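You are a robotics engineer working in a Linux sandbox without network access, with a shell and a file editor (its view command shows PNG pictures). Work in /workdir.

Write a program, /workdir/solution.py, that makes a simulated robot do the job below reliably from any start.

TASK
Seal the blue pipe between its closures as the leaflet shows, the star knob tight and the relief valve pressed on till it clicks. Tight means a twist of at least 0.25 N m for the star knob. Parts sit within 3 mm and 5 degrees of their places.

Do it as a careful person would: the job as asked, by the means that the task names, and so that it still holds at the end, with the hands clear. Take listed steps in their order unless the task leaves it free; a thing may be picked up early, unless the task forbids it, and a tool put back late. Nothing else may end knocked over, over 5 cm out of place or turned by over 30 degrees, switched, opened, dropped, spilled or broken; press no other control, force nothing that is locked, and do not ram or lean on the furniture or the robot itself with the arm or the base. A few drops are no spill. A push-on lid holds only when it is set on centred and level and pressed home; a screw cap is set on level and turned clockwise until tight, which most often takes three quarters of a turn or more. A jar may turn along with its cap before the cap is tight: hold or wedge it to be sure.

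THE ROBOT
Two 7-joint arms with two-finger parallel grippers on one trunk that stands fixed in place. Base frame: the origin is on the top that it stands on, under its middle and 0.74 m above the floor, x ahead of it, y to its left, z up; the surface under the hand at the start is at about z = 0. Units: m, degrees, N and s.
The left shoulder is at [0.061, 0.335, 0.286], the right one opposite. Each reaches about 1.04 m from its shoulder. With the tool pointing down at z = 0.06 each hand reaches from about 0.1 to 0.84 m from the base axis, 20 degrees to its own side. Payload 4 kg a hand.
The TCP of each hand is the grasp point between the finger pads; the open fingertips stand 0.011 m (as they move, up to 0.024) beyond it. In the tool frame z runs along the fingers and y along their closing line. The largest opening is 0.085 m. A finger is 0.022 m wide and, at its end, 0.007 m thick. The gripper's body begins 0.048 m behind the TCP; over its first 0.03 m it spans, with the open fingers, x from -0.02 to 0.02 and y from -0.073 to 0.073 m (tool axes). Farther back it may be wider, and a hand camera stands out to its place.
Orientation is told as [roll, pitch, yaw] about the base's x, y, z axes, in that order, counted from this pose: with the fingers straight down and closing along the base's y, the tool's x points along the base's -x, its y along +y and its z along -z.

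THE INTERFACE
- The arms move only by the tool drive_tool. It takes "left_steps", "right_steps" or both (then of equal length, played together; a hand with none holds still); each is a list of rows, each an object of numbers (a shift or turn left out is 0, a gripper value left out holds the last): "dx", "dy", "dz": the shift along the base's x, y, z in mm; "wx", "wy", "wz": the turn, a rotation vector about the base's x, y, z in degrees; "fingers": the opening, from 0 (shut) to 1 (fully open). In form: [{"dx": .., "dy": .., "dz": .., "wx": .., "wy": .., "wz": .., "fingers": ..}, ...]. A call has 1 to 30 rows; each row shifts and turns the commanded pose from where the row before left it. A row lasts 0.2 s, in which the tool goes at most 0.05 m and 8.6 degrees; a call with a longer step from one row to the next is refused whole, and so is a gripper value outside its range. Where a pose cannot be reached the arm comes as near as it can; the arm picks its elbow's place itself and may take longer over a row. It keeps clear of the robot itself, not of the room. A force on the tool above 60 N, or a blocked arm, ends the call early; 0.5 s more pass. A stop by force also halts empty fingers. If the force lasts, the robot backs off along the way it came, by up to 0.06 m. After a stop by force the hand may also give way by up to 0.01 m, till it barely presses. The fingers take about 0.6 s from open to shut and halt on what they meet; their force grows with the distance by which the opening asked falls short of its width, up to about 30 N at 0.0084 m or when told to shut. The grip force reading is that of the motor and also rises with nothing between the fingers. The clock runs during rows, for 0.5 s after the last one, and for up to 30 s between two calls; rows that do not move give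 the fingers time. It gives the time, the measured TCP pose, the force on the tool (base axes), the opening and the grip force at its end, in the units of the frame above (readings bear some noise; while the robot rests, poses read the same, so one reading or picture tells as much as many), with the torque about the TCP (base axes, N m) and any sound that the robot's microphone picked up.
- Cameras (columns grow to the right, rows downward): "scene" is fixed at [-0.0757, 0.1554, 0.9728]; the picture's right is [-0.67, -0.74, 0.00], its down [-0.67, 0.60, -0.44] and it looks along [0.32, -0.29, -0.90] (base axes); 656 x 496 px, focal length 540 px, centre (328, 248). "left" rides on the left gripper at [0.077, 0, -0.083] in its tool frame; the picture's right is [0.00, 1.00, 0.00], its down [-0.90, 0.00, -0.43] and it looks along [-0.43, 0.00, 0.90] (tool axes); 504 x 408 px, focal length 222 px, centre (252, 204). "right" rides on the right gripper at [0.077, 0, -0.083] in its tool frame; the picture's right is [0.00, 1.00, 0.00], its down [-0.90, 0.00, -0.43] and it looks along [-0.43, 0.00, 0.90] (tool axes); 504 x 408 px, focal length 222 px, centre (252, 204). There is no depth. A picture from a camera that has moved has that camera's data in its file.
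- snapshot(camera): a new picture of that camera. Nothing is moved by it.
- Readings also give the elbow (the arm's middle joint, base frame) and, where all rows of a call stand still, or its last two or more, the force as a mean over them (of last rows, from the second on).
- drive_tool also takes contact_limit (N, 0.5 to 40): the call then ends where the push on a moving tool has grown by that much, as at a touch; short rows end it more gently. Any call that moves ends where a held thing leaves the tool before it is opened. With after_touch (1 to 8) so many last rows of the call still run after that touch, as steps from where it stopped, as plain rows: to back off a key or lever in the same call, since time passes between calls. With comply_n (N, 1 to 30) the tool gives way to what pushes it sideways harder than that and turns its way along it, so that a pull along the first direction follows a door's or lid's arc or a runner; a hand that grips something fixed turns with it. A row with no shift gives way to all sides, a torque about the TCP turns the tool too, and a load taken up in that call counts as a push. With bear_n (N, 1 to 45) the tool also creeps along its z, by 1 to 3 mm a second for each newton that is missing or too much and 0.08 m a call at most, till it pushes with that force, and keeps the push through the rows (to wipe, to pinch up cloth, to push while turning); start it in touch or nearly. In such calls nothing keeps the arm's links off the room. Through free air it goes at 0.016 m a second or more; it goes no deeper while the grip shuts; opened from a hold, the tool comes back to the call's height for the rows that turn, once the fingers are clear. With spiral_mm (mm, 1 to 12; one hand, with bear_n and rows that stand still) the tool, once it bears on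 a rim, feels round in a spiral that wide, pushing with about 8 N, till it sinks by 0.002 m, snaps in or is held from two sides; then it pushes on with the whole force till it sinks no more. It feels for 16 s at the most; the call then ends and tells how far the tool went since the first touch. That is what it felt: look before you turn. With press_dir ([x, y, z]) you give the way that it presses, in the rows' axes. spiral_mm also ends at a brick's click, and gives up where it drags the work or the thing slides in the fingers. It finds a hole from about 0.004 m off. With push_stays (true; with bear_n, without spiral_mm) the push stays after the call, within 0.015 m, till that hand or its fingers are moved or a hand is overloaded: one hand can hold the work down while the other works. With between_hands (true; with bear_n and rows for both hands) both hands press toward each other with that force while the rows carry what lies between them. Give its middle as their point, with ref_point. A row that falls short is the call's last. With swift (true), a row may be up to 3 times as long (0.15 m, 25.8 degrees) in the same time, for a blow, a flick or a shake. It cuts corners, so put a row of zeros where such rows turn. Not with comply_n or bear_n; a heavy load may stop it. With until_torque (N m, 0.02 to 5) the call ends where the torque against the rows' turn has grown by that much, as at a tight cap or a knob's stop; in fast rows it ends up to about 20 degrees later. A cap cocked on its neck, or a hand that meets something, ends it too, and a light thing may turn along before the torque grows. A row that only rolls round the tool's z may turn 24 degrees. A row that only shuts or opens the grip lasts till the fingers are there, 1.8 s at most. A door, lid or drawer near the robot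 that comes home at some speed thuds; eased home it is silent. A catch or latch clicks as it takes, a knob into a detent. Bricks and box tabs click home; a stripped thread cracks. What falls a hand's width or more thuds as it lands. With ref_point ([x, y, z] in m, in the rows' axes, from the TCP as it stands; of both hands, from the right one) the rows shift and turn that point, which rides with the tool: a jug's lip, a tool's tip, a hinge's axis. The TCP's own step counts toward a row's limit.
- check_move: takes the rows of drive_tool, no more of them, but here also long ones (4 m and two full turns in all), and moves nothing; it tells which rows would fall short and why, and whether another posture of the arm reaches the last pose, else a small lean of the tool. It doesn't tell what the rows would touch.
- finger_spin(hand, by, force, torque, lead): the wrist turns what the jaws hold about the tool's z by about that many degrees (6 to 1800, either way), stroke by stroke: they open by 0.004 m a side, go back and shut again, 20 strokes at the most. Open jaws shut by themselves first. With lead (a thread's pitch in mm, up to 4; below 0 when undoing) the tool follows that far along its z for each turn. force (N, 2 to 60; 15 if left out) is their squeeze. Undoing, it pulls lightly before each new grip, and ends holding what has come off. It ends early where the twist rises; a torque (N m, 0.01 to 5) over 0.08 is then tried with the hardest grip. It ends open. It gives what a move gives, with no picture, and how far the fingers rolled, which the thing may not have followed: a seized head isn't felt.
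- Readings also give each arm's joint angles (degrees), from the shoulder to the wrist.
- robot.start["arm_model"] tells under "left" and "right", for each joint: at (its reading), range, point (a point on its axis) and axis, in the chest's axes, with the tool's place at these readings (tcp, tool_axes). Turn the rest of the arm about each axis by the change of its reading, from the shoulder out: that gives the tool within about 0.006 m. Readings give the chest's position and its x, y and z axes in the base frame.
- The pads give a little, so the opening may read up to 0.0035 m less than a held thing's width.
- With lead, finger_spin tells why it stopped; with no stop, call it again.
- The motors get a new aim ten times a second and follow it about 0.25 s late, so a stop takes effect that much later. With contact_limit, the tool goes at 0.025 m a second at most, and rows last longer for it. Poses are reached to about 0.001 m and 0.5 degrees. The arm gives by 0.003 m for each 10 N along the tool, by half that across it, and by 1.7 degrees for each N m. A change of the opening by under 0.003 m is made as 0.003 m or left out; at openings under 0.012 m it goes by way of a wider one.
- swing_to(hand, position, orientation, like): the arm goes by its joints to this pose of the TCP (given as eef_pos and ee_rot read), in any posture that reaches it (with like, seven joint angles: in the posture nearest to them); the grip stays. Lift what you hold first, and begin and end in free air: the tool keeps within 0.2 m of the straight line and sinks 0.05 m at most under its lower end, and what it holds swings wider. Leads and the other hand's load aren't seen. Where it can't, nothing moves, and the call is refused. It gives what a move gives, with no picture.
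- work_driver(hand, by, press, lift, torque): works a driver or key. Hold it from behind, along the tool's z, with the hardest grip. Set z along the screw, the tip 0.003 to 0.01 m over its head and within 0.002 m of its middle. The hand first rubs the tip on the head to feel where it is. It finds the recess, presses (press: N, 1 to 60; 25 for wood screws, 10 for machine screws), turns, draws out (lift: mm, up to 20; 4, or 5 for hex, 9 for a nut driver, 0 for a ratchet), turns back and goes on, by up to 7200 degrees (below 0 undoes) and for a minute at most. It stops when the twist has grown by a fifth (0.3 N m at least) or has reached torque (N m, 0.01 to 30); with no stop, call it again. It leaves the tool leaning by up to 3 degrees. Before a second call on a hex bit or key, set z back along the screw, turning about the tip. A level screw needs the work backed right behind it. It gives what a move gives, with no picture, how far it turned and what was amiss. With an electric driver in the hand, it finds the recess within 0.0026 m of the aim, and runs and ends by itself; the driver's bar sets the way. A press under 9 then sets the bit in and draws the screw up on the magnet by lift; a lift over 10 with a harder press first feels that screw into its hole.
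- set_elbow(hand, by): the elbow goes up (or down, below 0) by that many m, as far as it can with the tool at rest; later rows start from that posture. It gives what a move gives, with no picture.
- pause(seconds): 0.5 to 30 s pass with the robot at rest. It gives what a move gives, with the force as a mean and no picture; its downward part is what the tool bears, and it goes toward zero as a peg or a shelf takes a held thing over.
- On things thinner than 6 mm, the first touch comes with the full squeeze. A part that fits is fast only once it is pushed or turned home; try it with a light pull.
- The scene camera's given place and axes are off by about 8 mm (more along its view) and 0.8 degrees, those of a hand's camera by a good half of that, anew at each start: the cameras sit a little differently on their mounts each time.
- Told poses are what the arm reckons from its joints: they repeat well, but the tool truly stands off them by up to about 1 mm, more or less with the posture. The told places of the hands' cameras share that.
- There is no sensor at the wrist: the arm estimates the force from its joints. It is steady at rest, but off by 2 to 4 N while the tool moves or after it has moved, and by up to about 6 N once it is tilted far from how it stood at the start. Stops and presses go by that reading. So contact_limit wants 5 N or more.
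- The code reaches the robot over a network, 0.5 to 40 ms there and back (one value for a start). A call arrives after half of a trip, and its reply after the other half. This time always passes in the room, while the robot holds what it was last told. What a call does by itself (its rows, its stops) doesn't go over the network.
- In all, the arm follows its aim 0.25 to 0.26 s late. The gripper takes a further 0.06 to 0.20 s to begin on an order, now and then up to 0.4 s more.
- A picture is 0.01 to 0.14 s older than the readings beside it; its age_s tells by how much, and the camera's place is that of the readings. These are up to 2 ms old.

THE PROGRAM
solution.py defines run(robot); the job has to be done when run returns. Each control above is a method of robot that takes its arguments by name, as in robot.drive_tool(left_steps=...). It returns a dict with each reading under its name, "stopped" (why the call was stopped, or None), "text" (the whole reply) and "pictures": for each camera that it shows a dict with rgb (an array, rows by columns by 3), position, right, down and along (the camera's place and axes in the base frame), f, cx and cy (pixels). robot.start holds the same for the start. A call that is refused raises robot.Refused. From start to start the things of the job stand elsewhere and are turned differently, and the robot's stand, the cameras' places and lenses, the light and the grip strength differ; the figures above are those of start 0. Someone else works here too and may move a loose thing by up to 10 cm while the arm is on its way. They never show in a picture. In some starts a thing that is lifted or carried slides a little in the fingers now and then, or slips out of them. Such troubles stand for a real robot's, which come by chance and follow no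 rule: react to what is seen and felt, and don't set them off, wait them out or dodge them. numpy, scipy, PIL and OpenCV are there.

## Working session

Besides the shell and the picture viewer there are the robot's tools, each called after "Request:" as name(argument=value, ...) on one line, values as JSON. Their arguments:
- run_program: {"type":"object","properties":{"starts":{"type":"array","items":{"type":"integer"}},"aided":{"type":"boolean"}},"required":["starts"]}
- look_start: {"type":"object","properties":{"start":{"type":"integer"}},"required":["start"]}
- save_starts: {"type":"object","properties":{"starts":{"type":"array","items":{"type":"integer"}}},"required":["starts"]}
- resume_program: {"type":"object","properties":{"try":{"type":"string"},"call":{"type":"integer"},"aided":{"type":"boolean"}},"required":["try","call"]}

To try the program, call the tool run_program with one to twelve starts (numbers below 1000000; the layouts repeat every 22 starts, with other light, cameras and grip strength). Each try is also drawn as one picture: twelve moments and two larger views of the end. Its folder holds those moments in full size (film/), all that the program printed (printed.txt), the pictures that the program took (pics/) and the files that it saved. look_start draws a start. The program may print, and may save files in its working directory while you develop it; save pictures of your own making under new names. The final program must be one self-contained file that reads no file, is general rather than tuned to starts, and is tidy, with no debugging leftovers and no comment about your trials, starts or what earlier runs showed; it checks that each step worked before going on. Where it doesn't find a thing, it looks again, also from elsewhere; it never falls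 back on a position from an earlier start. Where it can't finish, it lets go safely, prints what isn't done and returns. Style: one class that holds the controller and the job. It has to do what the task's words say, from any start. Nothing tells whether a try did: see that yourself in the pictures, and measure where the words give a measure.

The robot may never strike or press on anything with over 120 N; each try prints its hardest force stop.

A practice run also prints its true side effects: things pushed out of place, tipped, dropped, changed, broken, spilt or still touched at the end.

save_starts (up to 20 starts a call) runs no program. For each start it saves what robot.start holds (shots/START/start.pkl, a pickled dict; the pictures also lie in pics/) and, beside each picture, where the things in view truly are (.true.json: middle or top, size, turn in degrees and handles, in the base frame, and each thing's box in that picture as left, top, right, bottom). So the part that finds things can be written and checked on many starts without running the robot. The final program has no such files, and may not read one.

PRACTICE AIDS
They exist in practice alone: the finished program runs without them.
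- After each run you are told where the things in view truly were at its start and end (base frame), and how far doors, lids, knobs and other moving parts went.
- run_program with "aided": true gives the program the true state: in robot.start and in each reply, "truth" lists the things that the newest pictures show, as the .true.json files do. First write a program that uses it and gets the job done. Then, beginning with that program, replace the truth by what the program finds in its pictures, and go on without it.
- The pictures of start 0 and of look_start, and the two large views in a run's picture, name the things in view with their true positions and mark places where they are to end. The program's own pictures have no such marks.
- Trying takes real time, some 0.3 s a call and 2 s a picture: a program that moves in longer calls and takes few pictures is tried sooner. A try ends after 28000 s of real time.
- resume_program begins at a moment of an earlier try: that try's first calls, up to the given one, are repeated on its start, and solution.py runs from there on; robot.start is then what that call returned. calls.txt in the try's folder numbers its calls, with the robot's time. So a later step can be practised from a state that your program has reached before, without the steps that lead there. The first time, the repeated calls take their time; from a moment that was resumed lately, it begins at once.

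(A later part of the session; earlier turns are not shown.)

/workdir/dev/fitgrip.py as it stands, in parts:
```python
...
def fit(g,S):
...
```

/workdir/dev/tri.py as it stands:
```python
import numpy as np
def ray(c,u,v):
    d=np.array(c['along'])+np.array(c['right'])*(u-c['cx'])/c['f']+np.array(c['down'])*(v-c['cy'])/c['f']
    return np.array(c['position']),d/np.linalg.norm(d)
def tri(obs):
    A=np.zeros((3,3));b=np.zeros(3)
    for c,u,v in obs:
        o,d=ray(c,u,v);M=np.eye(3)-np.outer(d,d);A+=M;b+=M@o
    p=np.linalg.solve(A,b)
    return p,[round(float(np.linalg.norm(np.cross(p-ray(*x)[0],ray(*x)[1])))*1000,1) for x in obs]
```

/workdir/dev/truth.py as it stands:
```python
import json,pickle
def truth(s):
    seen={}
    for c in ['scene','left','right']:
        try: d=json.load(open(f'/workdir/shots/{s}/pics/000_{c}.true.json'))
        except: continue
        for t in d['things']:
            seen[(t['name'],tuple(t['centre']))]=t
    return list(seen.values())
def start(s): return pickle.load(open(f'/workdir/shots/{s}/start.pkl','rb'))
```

View /workdir/pics/t.png

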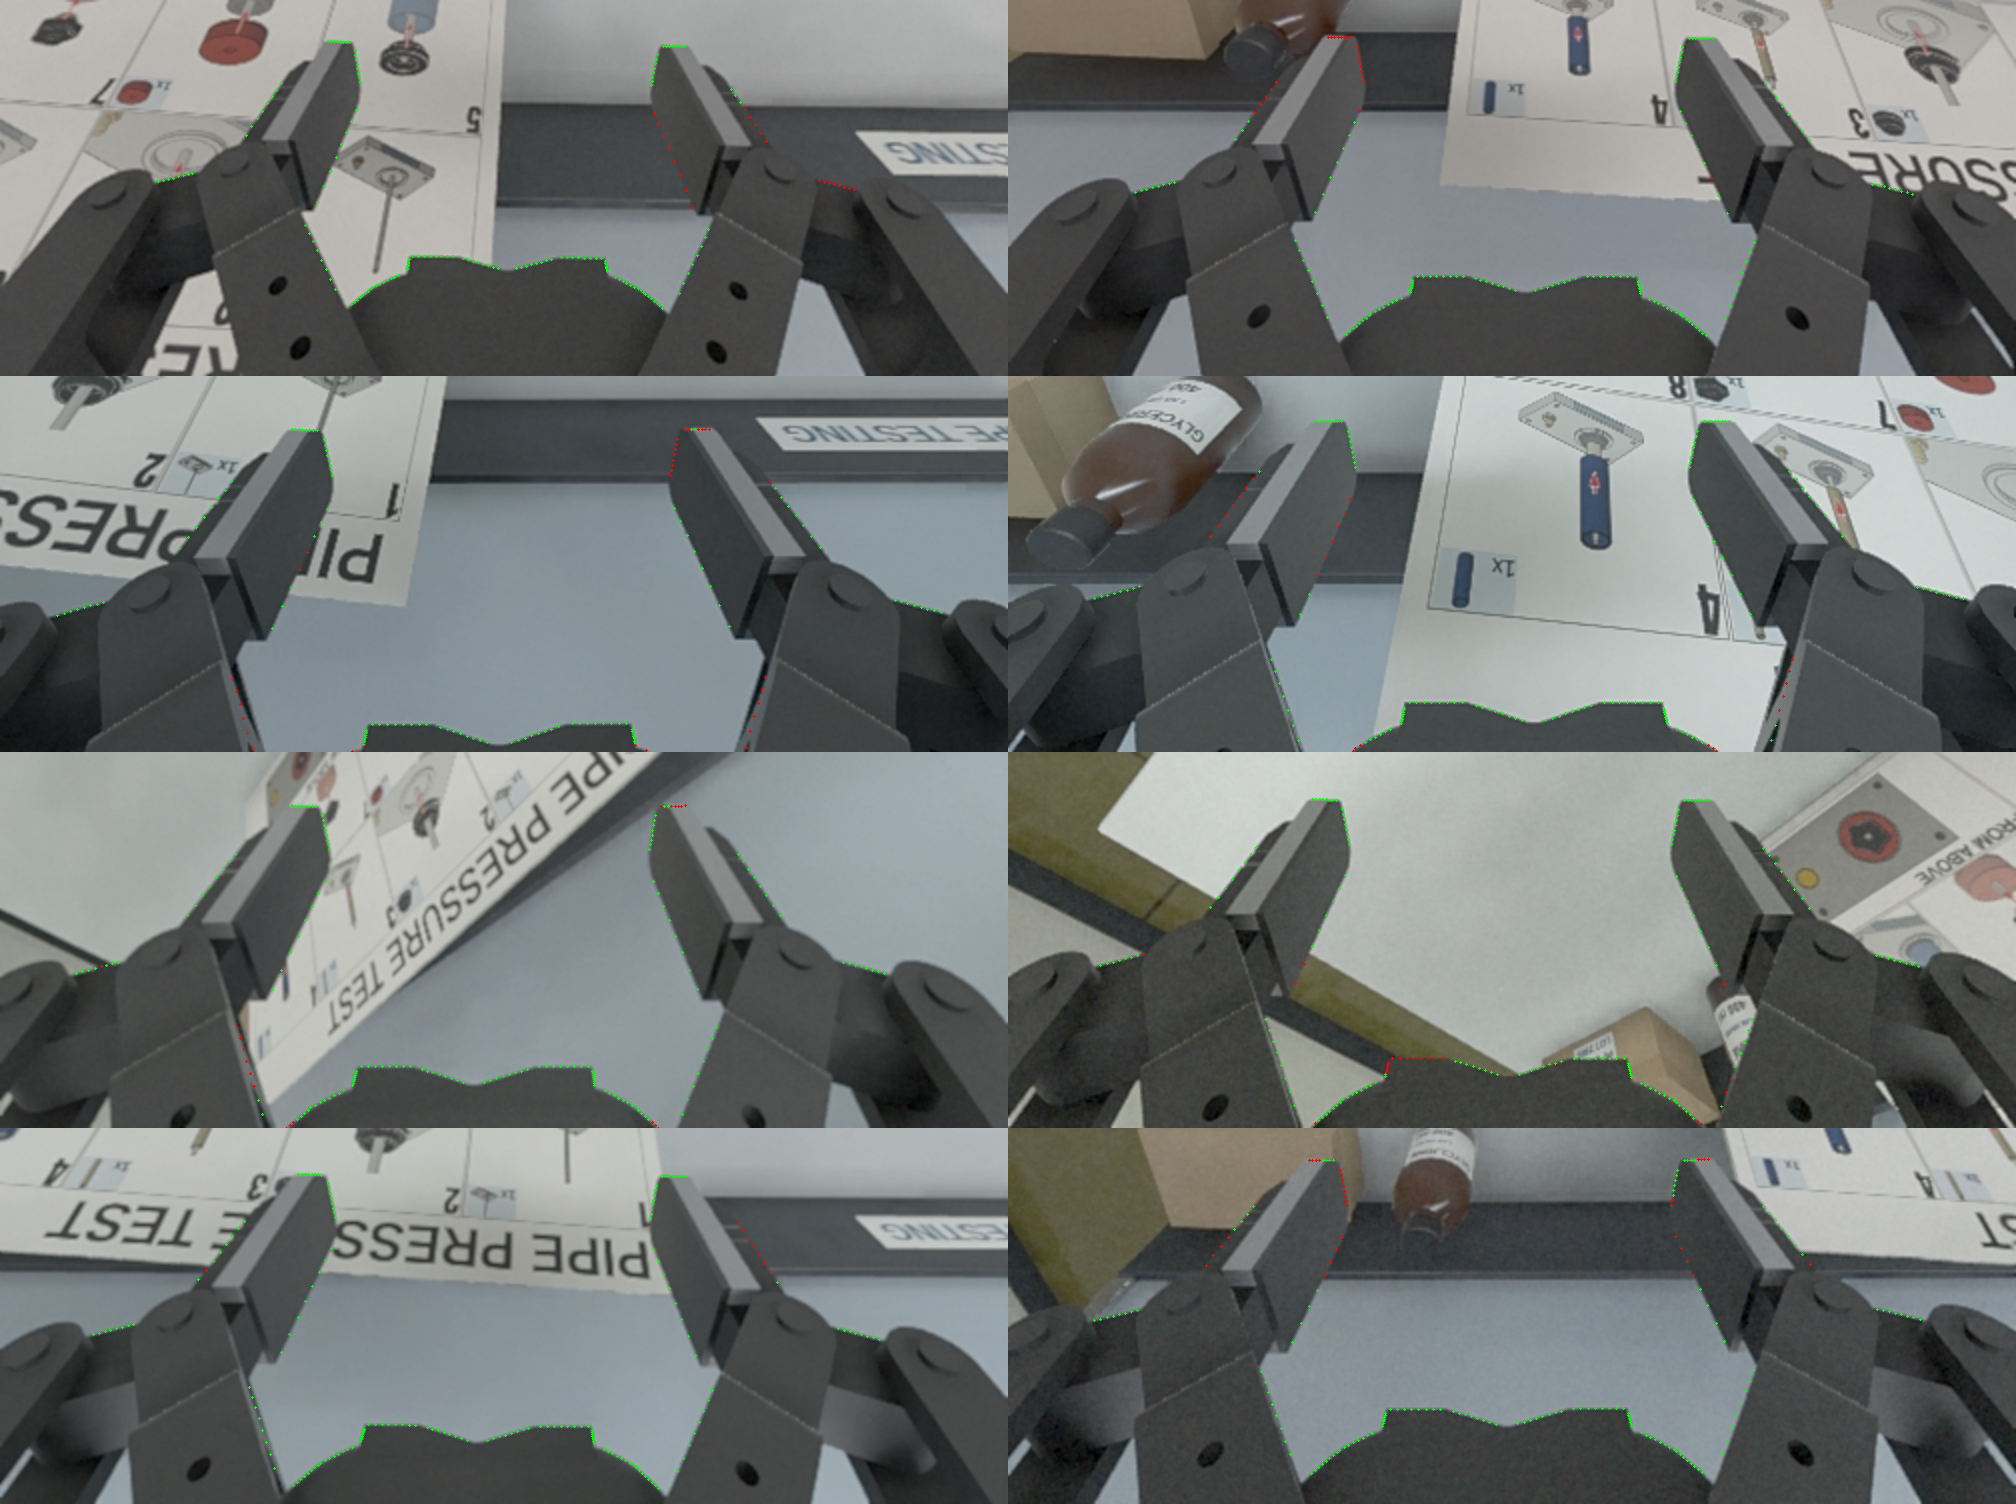

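```bash
cd /workdir/dev; cat > meas.py <<'E'
import numpy as np,cv2,json,glob
import fitgrip as fg
from tri import *
from scipy.spatial.transform import Rotation as Rot
S=np.load('/workdir/dev/S.npy')+[0,0,0.0015]
_cal={}
def cal(run,h):
    if (run,h) not in _cal:
        D=[]
        for f in sorted(glob.glob(f'/workdir/runs/{run}/pics/*_{h}.png'))[:8]:
            d,e,n,ok,r=fg.fit(cv2.imread(f).astype(np.float32).mean(2),S)
            if ok.sum()>120 and np.median(np.abs(r))<0.2: D.append(d)
        print(h,len(D),np.median(D,0)*1000,np.std(D,0)*1000); _cal[run,h]=np.median(D,0)
    return _cal[run,h]
def cam(run,name):
    c=json.load(open(f'/workdir/runs/{run}/pics/{name}.json')); h=name.split('_')[1]
    c['rgb']=cv2.imread(f'/workdir/runs/{run}/pics/{name}.png')[...,::-1]
    c['cx']-=.5;c['cy']-=.5
    if h=='scene': return c
    d=cal(run,h); A=np.array([c['right'],c['down'],c['along']]); T=A.T@fg.A0
    c['position']=np.array(c['position'])+T@d[:3]
    c['right'],c['down'],c['along']=Rot.from_rotvec(d[3:6]).as_matrix()@A
    return c
def proj(c,P):
    P=np.atleast_2d(P)-np.array(c['position']); z=P@np.array(c['along'])
    return np.c_[c['cx']+c['f']*(P@np.array(c['right']))/z, c['cy']+c['f']*(P@np.array(c['down']))/z]
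def crop(c,centre,half,circles=(),size=480,gamma=0.6,axis=(0,0,1)):
    centre=np.array(centre); u=proj(c,centre)[0]; k=size/(2*half*c['f']/((centre-c['position'])@c['along']))
    M=np.array([[k,0,size/2-k*u[0]],[0,k,size/2-k*u[1]]])
    im=cv2.warpAffine((255*(c['rgb']/255.)**gamma).astype(np.uint8),M,(size,size),flags=cv2.INTER_CUBIC)
    t=np.linspace(0,2*np.pi,48)
    for p,r in circles:
        for q in proj(c,np.array(p)+r*np.c_[np.cos(t),np.sin(t),0*t]):
            cv2.circle(im,tuple(int(round(x)) for x in (q-u)*k+size/2),1,(0,255,0),-1)
    return im
def sheet(ims,cols=4,out='/workdir/pics/t.png'):
    while len(ims)%cols: ims.append(ims[0]*0)
    cv2.imwrite(out,np.vstack([np.hstack(ims[i:i+cols]) for i in range(0,len(ims),cols)])[...,::-1])
E
cat > m1.py <<'E'
from meas import *
R='005_start6'; C=lambda n:cam(R,n)
ims=[]
def add(names,xy,z,half,circ):
    for n in names: ims.append(crop(C(n),[*xy,z],half,[([*xy,h/1000],r/1000) for r,h in circ]))
add(['035_right','037_right','014_right','053_left'],(0.04,0.133),0.008,0.03,[(20,0),(20,8),(16,16),(12,16)]); ims.pop(2)
add(['010_right'],(0.145,-0.093),0.008,0.04,[(20,16),(12,16),(12,0)])
u=np.array([np.cos(np.radians(-68)),np.sin(np.radians(-68))]); b=np.array([0.193,0.079])
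add(['035_right','024_right'],b-0.025*u,0.02,0.04,[(26,23),(21,23),(4,20)])
add(['027_right','024_right'],b-0.025*u,0.18,0.015,[(4,187)])
add(['035_right','024_right'],b+0.052*u,0.03,0.02,[(5,40),(10,20)])
add(['045_left'],(0.246,0.294),0.122,0.015,[(10.5,122),(5,122)])
add(['048_left'],(0.233,0.401),0.12,0.03,[(20,120),(16.3,120)])
add(['019_right'],(0.13,-0.168),0.02,0.035,[(26,20),(5,20)])
add(['010_right'],(0.242,-0.108),0.02,0.025,[(4,23),(19,23)])
add(['005_right'],(0.335,-0.104),0.011,0.03,[])
sheet(ims)
E
python3 m1.py
```

```text
Traceback (most recent call last):
  File "/workdir/dev/m1.py", line 6, in <module>
    add(['035_right','037_right','014_right','053_left'],(0.04,0.133),0.008,0.03,[(20,0),(20,8),(16,16),(12,16)]); ims.pop(2)
    ~~~^^^^^^^^^^^^^^^^^^^^^^^^^^^^^^^^^^^^^^^^^^^^^^^^^^^^^^^^^^^^^^^^^^^^^^^^^^^^^^^^^^^^^^^^^^^^^^^^^^^^^^^^^^
  File "/workdir/dev/m1.py", line 5, in add
    for n in names: ims.append(crop(C(n),[*xy,z],half,[([*xy,h/1000],r/1000) for r,h in circ]))
                                    ~^^^
  File "/workdir/dev/m1.py", line 2, in <lambda>
    R='005_start6'; C=lambda n:cam(R,n)
                               ~~~^^^^^
  File "/workdir/dev/meas.py", line 16, in cam
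    c=json.load(open(f'/workdir/runs/{run}/pics/{name}.json')); h=name.split('_')[1]
                ~~~~^^^^^^^^^^^^^^^^^^^^^^^^^^^^^^^^^^^^^^^^^
FileNotFoundError: [Errno 2] No such file or directory: '/workdir/runs/005_start6/pics/035_right.json'
```

View /workdir/pics/t.png

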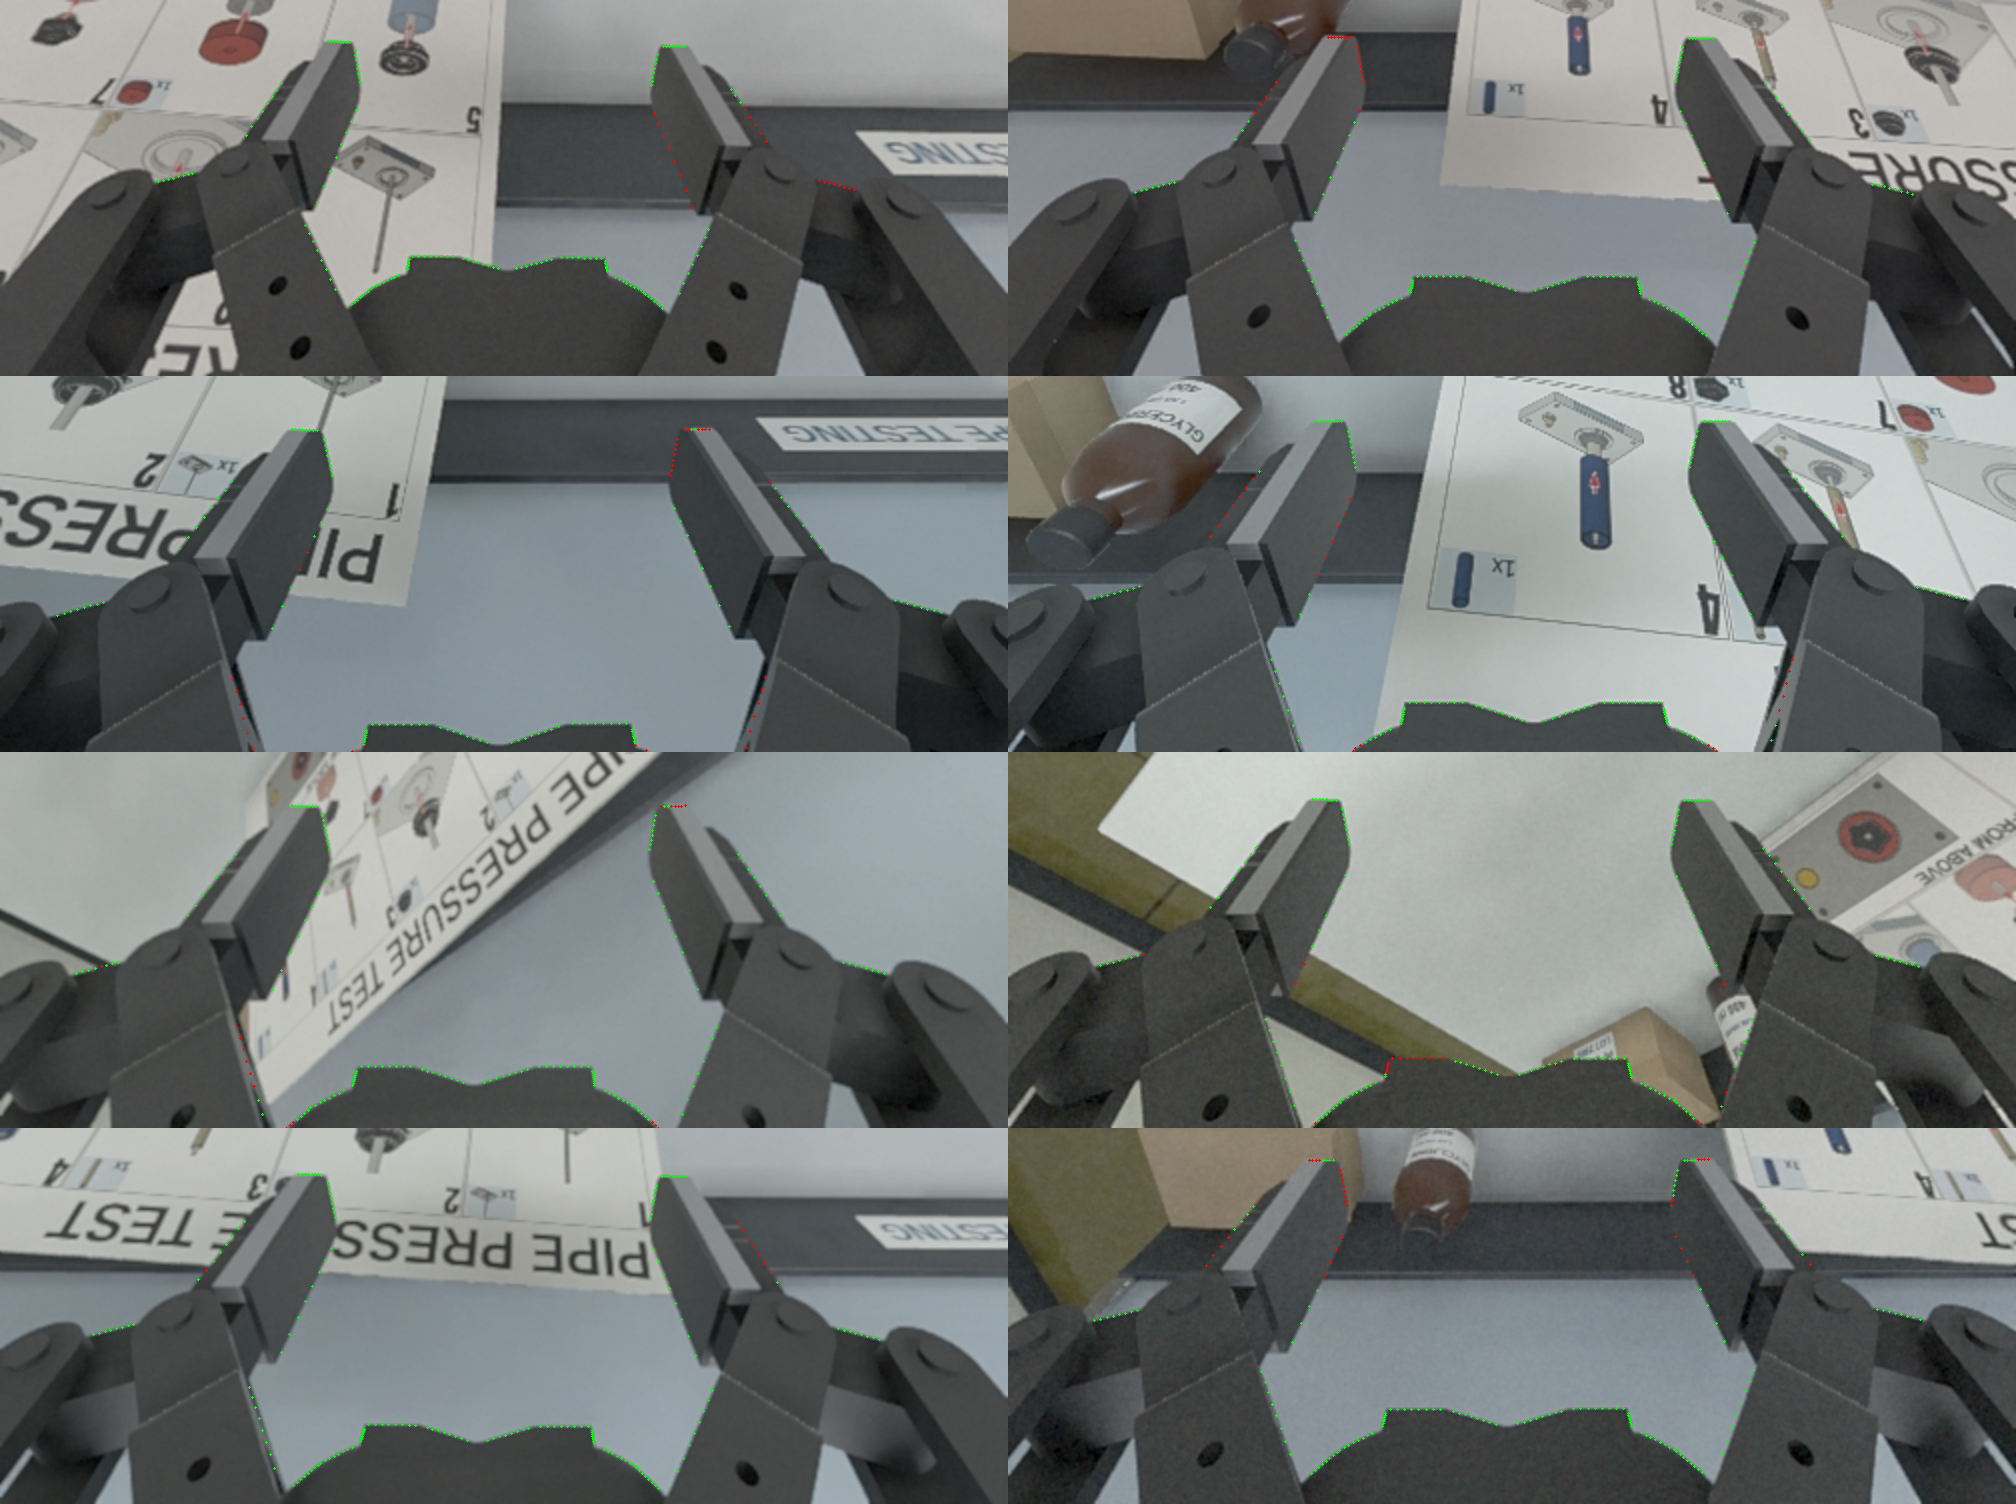

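```bash
cd /workdir/dev; ls ../runs/005_start6/pics/*.png | xargs -n1 basename | tr '\n' ' '; n=$(ls ../runs/005_start6/pics/03[3-6]_right.png | xargs -n1 basename | head -1 | cut -c1-3); sed -i "s/035_right/${n}_right/g" m1.py; rm ../pics/t.png; python3 m1.py
```

```text
000_left.png 000_right.png 000_scene.png 005_right.png 007_right.png 010_right.png 012_right.png 014_right.png 016_right.png 019_right.png 021_right.png 024_right.png 027_right.png 029_right.png 031_right.png 033_right.png 037_right.png 039_right.png 041_right.png 046_left.png 048_left.png 053_left.png right 8 [ -5.4352   0.9087   2.4564   5.8184   2.6165  -1.2878 112.0763] [ 0.0365  0.0286  0.0237  0.4935  0.2584  0.2047 32.7506]
left 3 [-4.8893  0.2382  5.0101 -1.4699 -6.0746  0.8849 -7.4012] [ 0.0807  0.0107  0.0538  1.0704  0.1774  0.1735 30.1812]Traceback (most recent call last):
  File "/workdir/dev/m1.py", line 12, in <module>
    add(['045_left'],(0.246,0.294),0.122,0.015,[(10.5,122),(5,122)])
    ~~~^^^^^^^^^^^^^^^^^^^^^^^^^^^^^^^^^^^^^^^^^^^^^^^^^^^^^^^^^^^^^
  File "/workdir/dev/m1.py", line 5, in add
    for n in names: ims.append(crop(C(n),[*xy,z],half,[([*xy,h/1000],r/1000) for r,h in circ]))
                                    ~^^^
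  File "/workdir/dev/m1.py", line 2, in <lambda>
    R='005_start6'; C=lambda n:cam(R,n)
                               ~~~^^^^^
  File "/workdir/dev/meas.py", line 16, in cam
    c=json.load(open(f'/workdir/runs/{run}/pics/{name}.json')); h=name.split('_')[1]
                ~~~~^^^^^^^^^^^^^^^^^^^^^^^^^^^^^^^^^^^^^^^^^
FileNotFoundError: [Errno 2] No such file or directory: '/workdir/runs/005_start6/pics/045_left.json'
```

View /workdir/pics/t.png

```text
The path /workdir/pics/t.png does not exist. Please provide a valid path.
```

```bash
cd /workdir/dev; sed -i "s/045_left/046_left/g" m1.py; python3 m1.py
```

```text
right 8 [ -5.4352   0.9087   2.4564   5.8184   2.6165  -1.2878 112.0763] [ 0.0365  0.0286  0.0237  0.4935  0.2584  0.2047 32.7506]
left 3 [-4.8893  0.2382  5.0101 -1.4699 -6.0746  0.8849 -7.4012] [ 0.0807  0.0107  0.0538  1.0704  0.1774  0.1735 30.1812]
```

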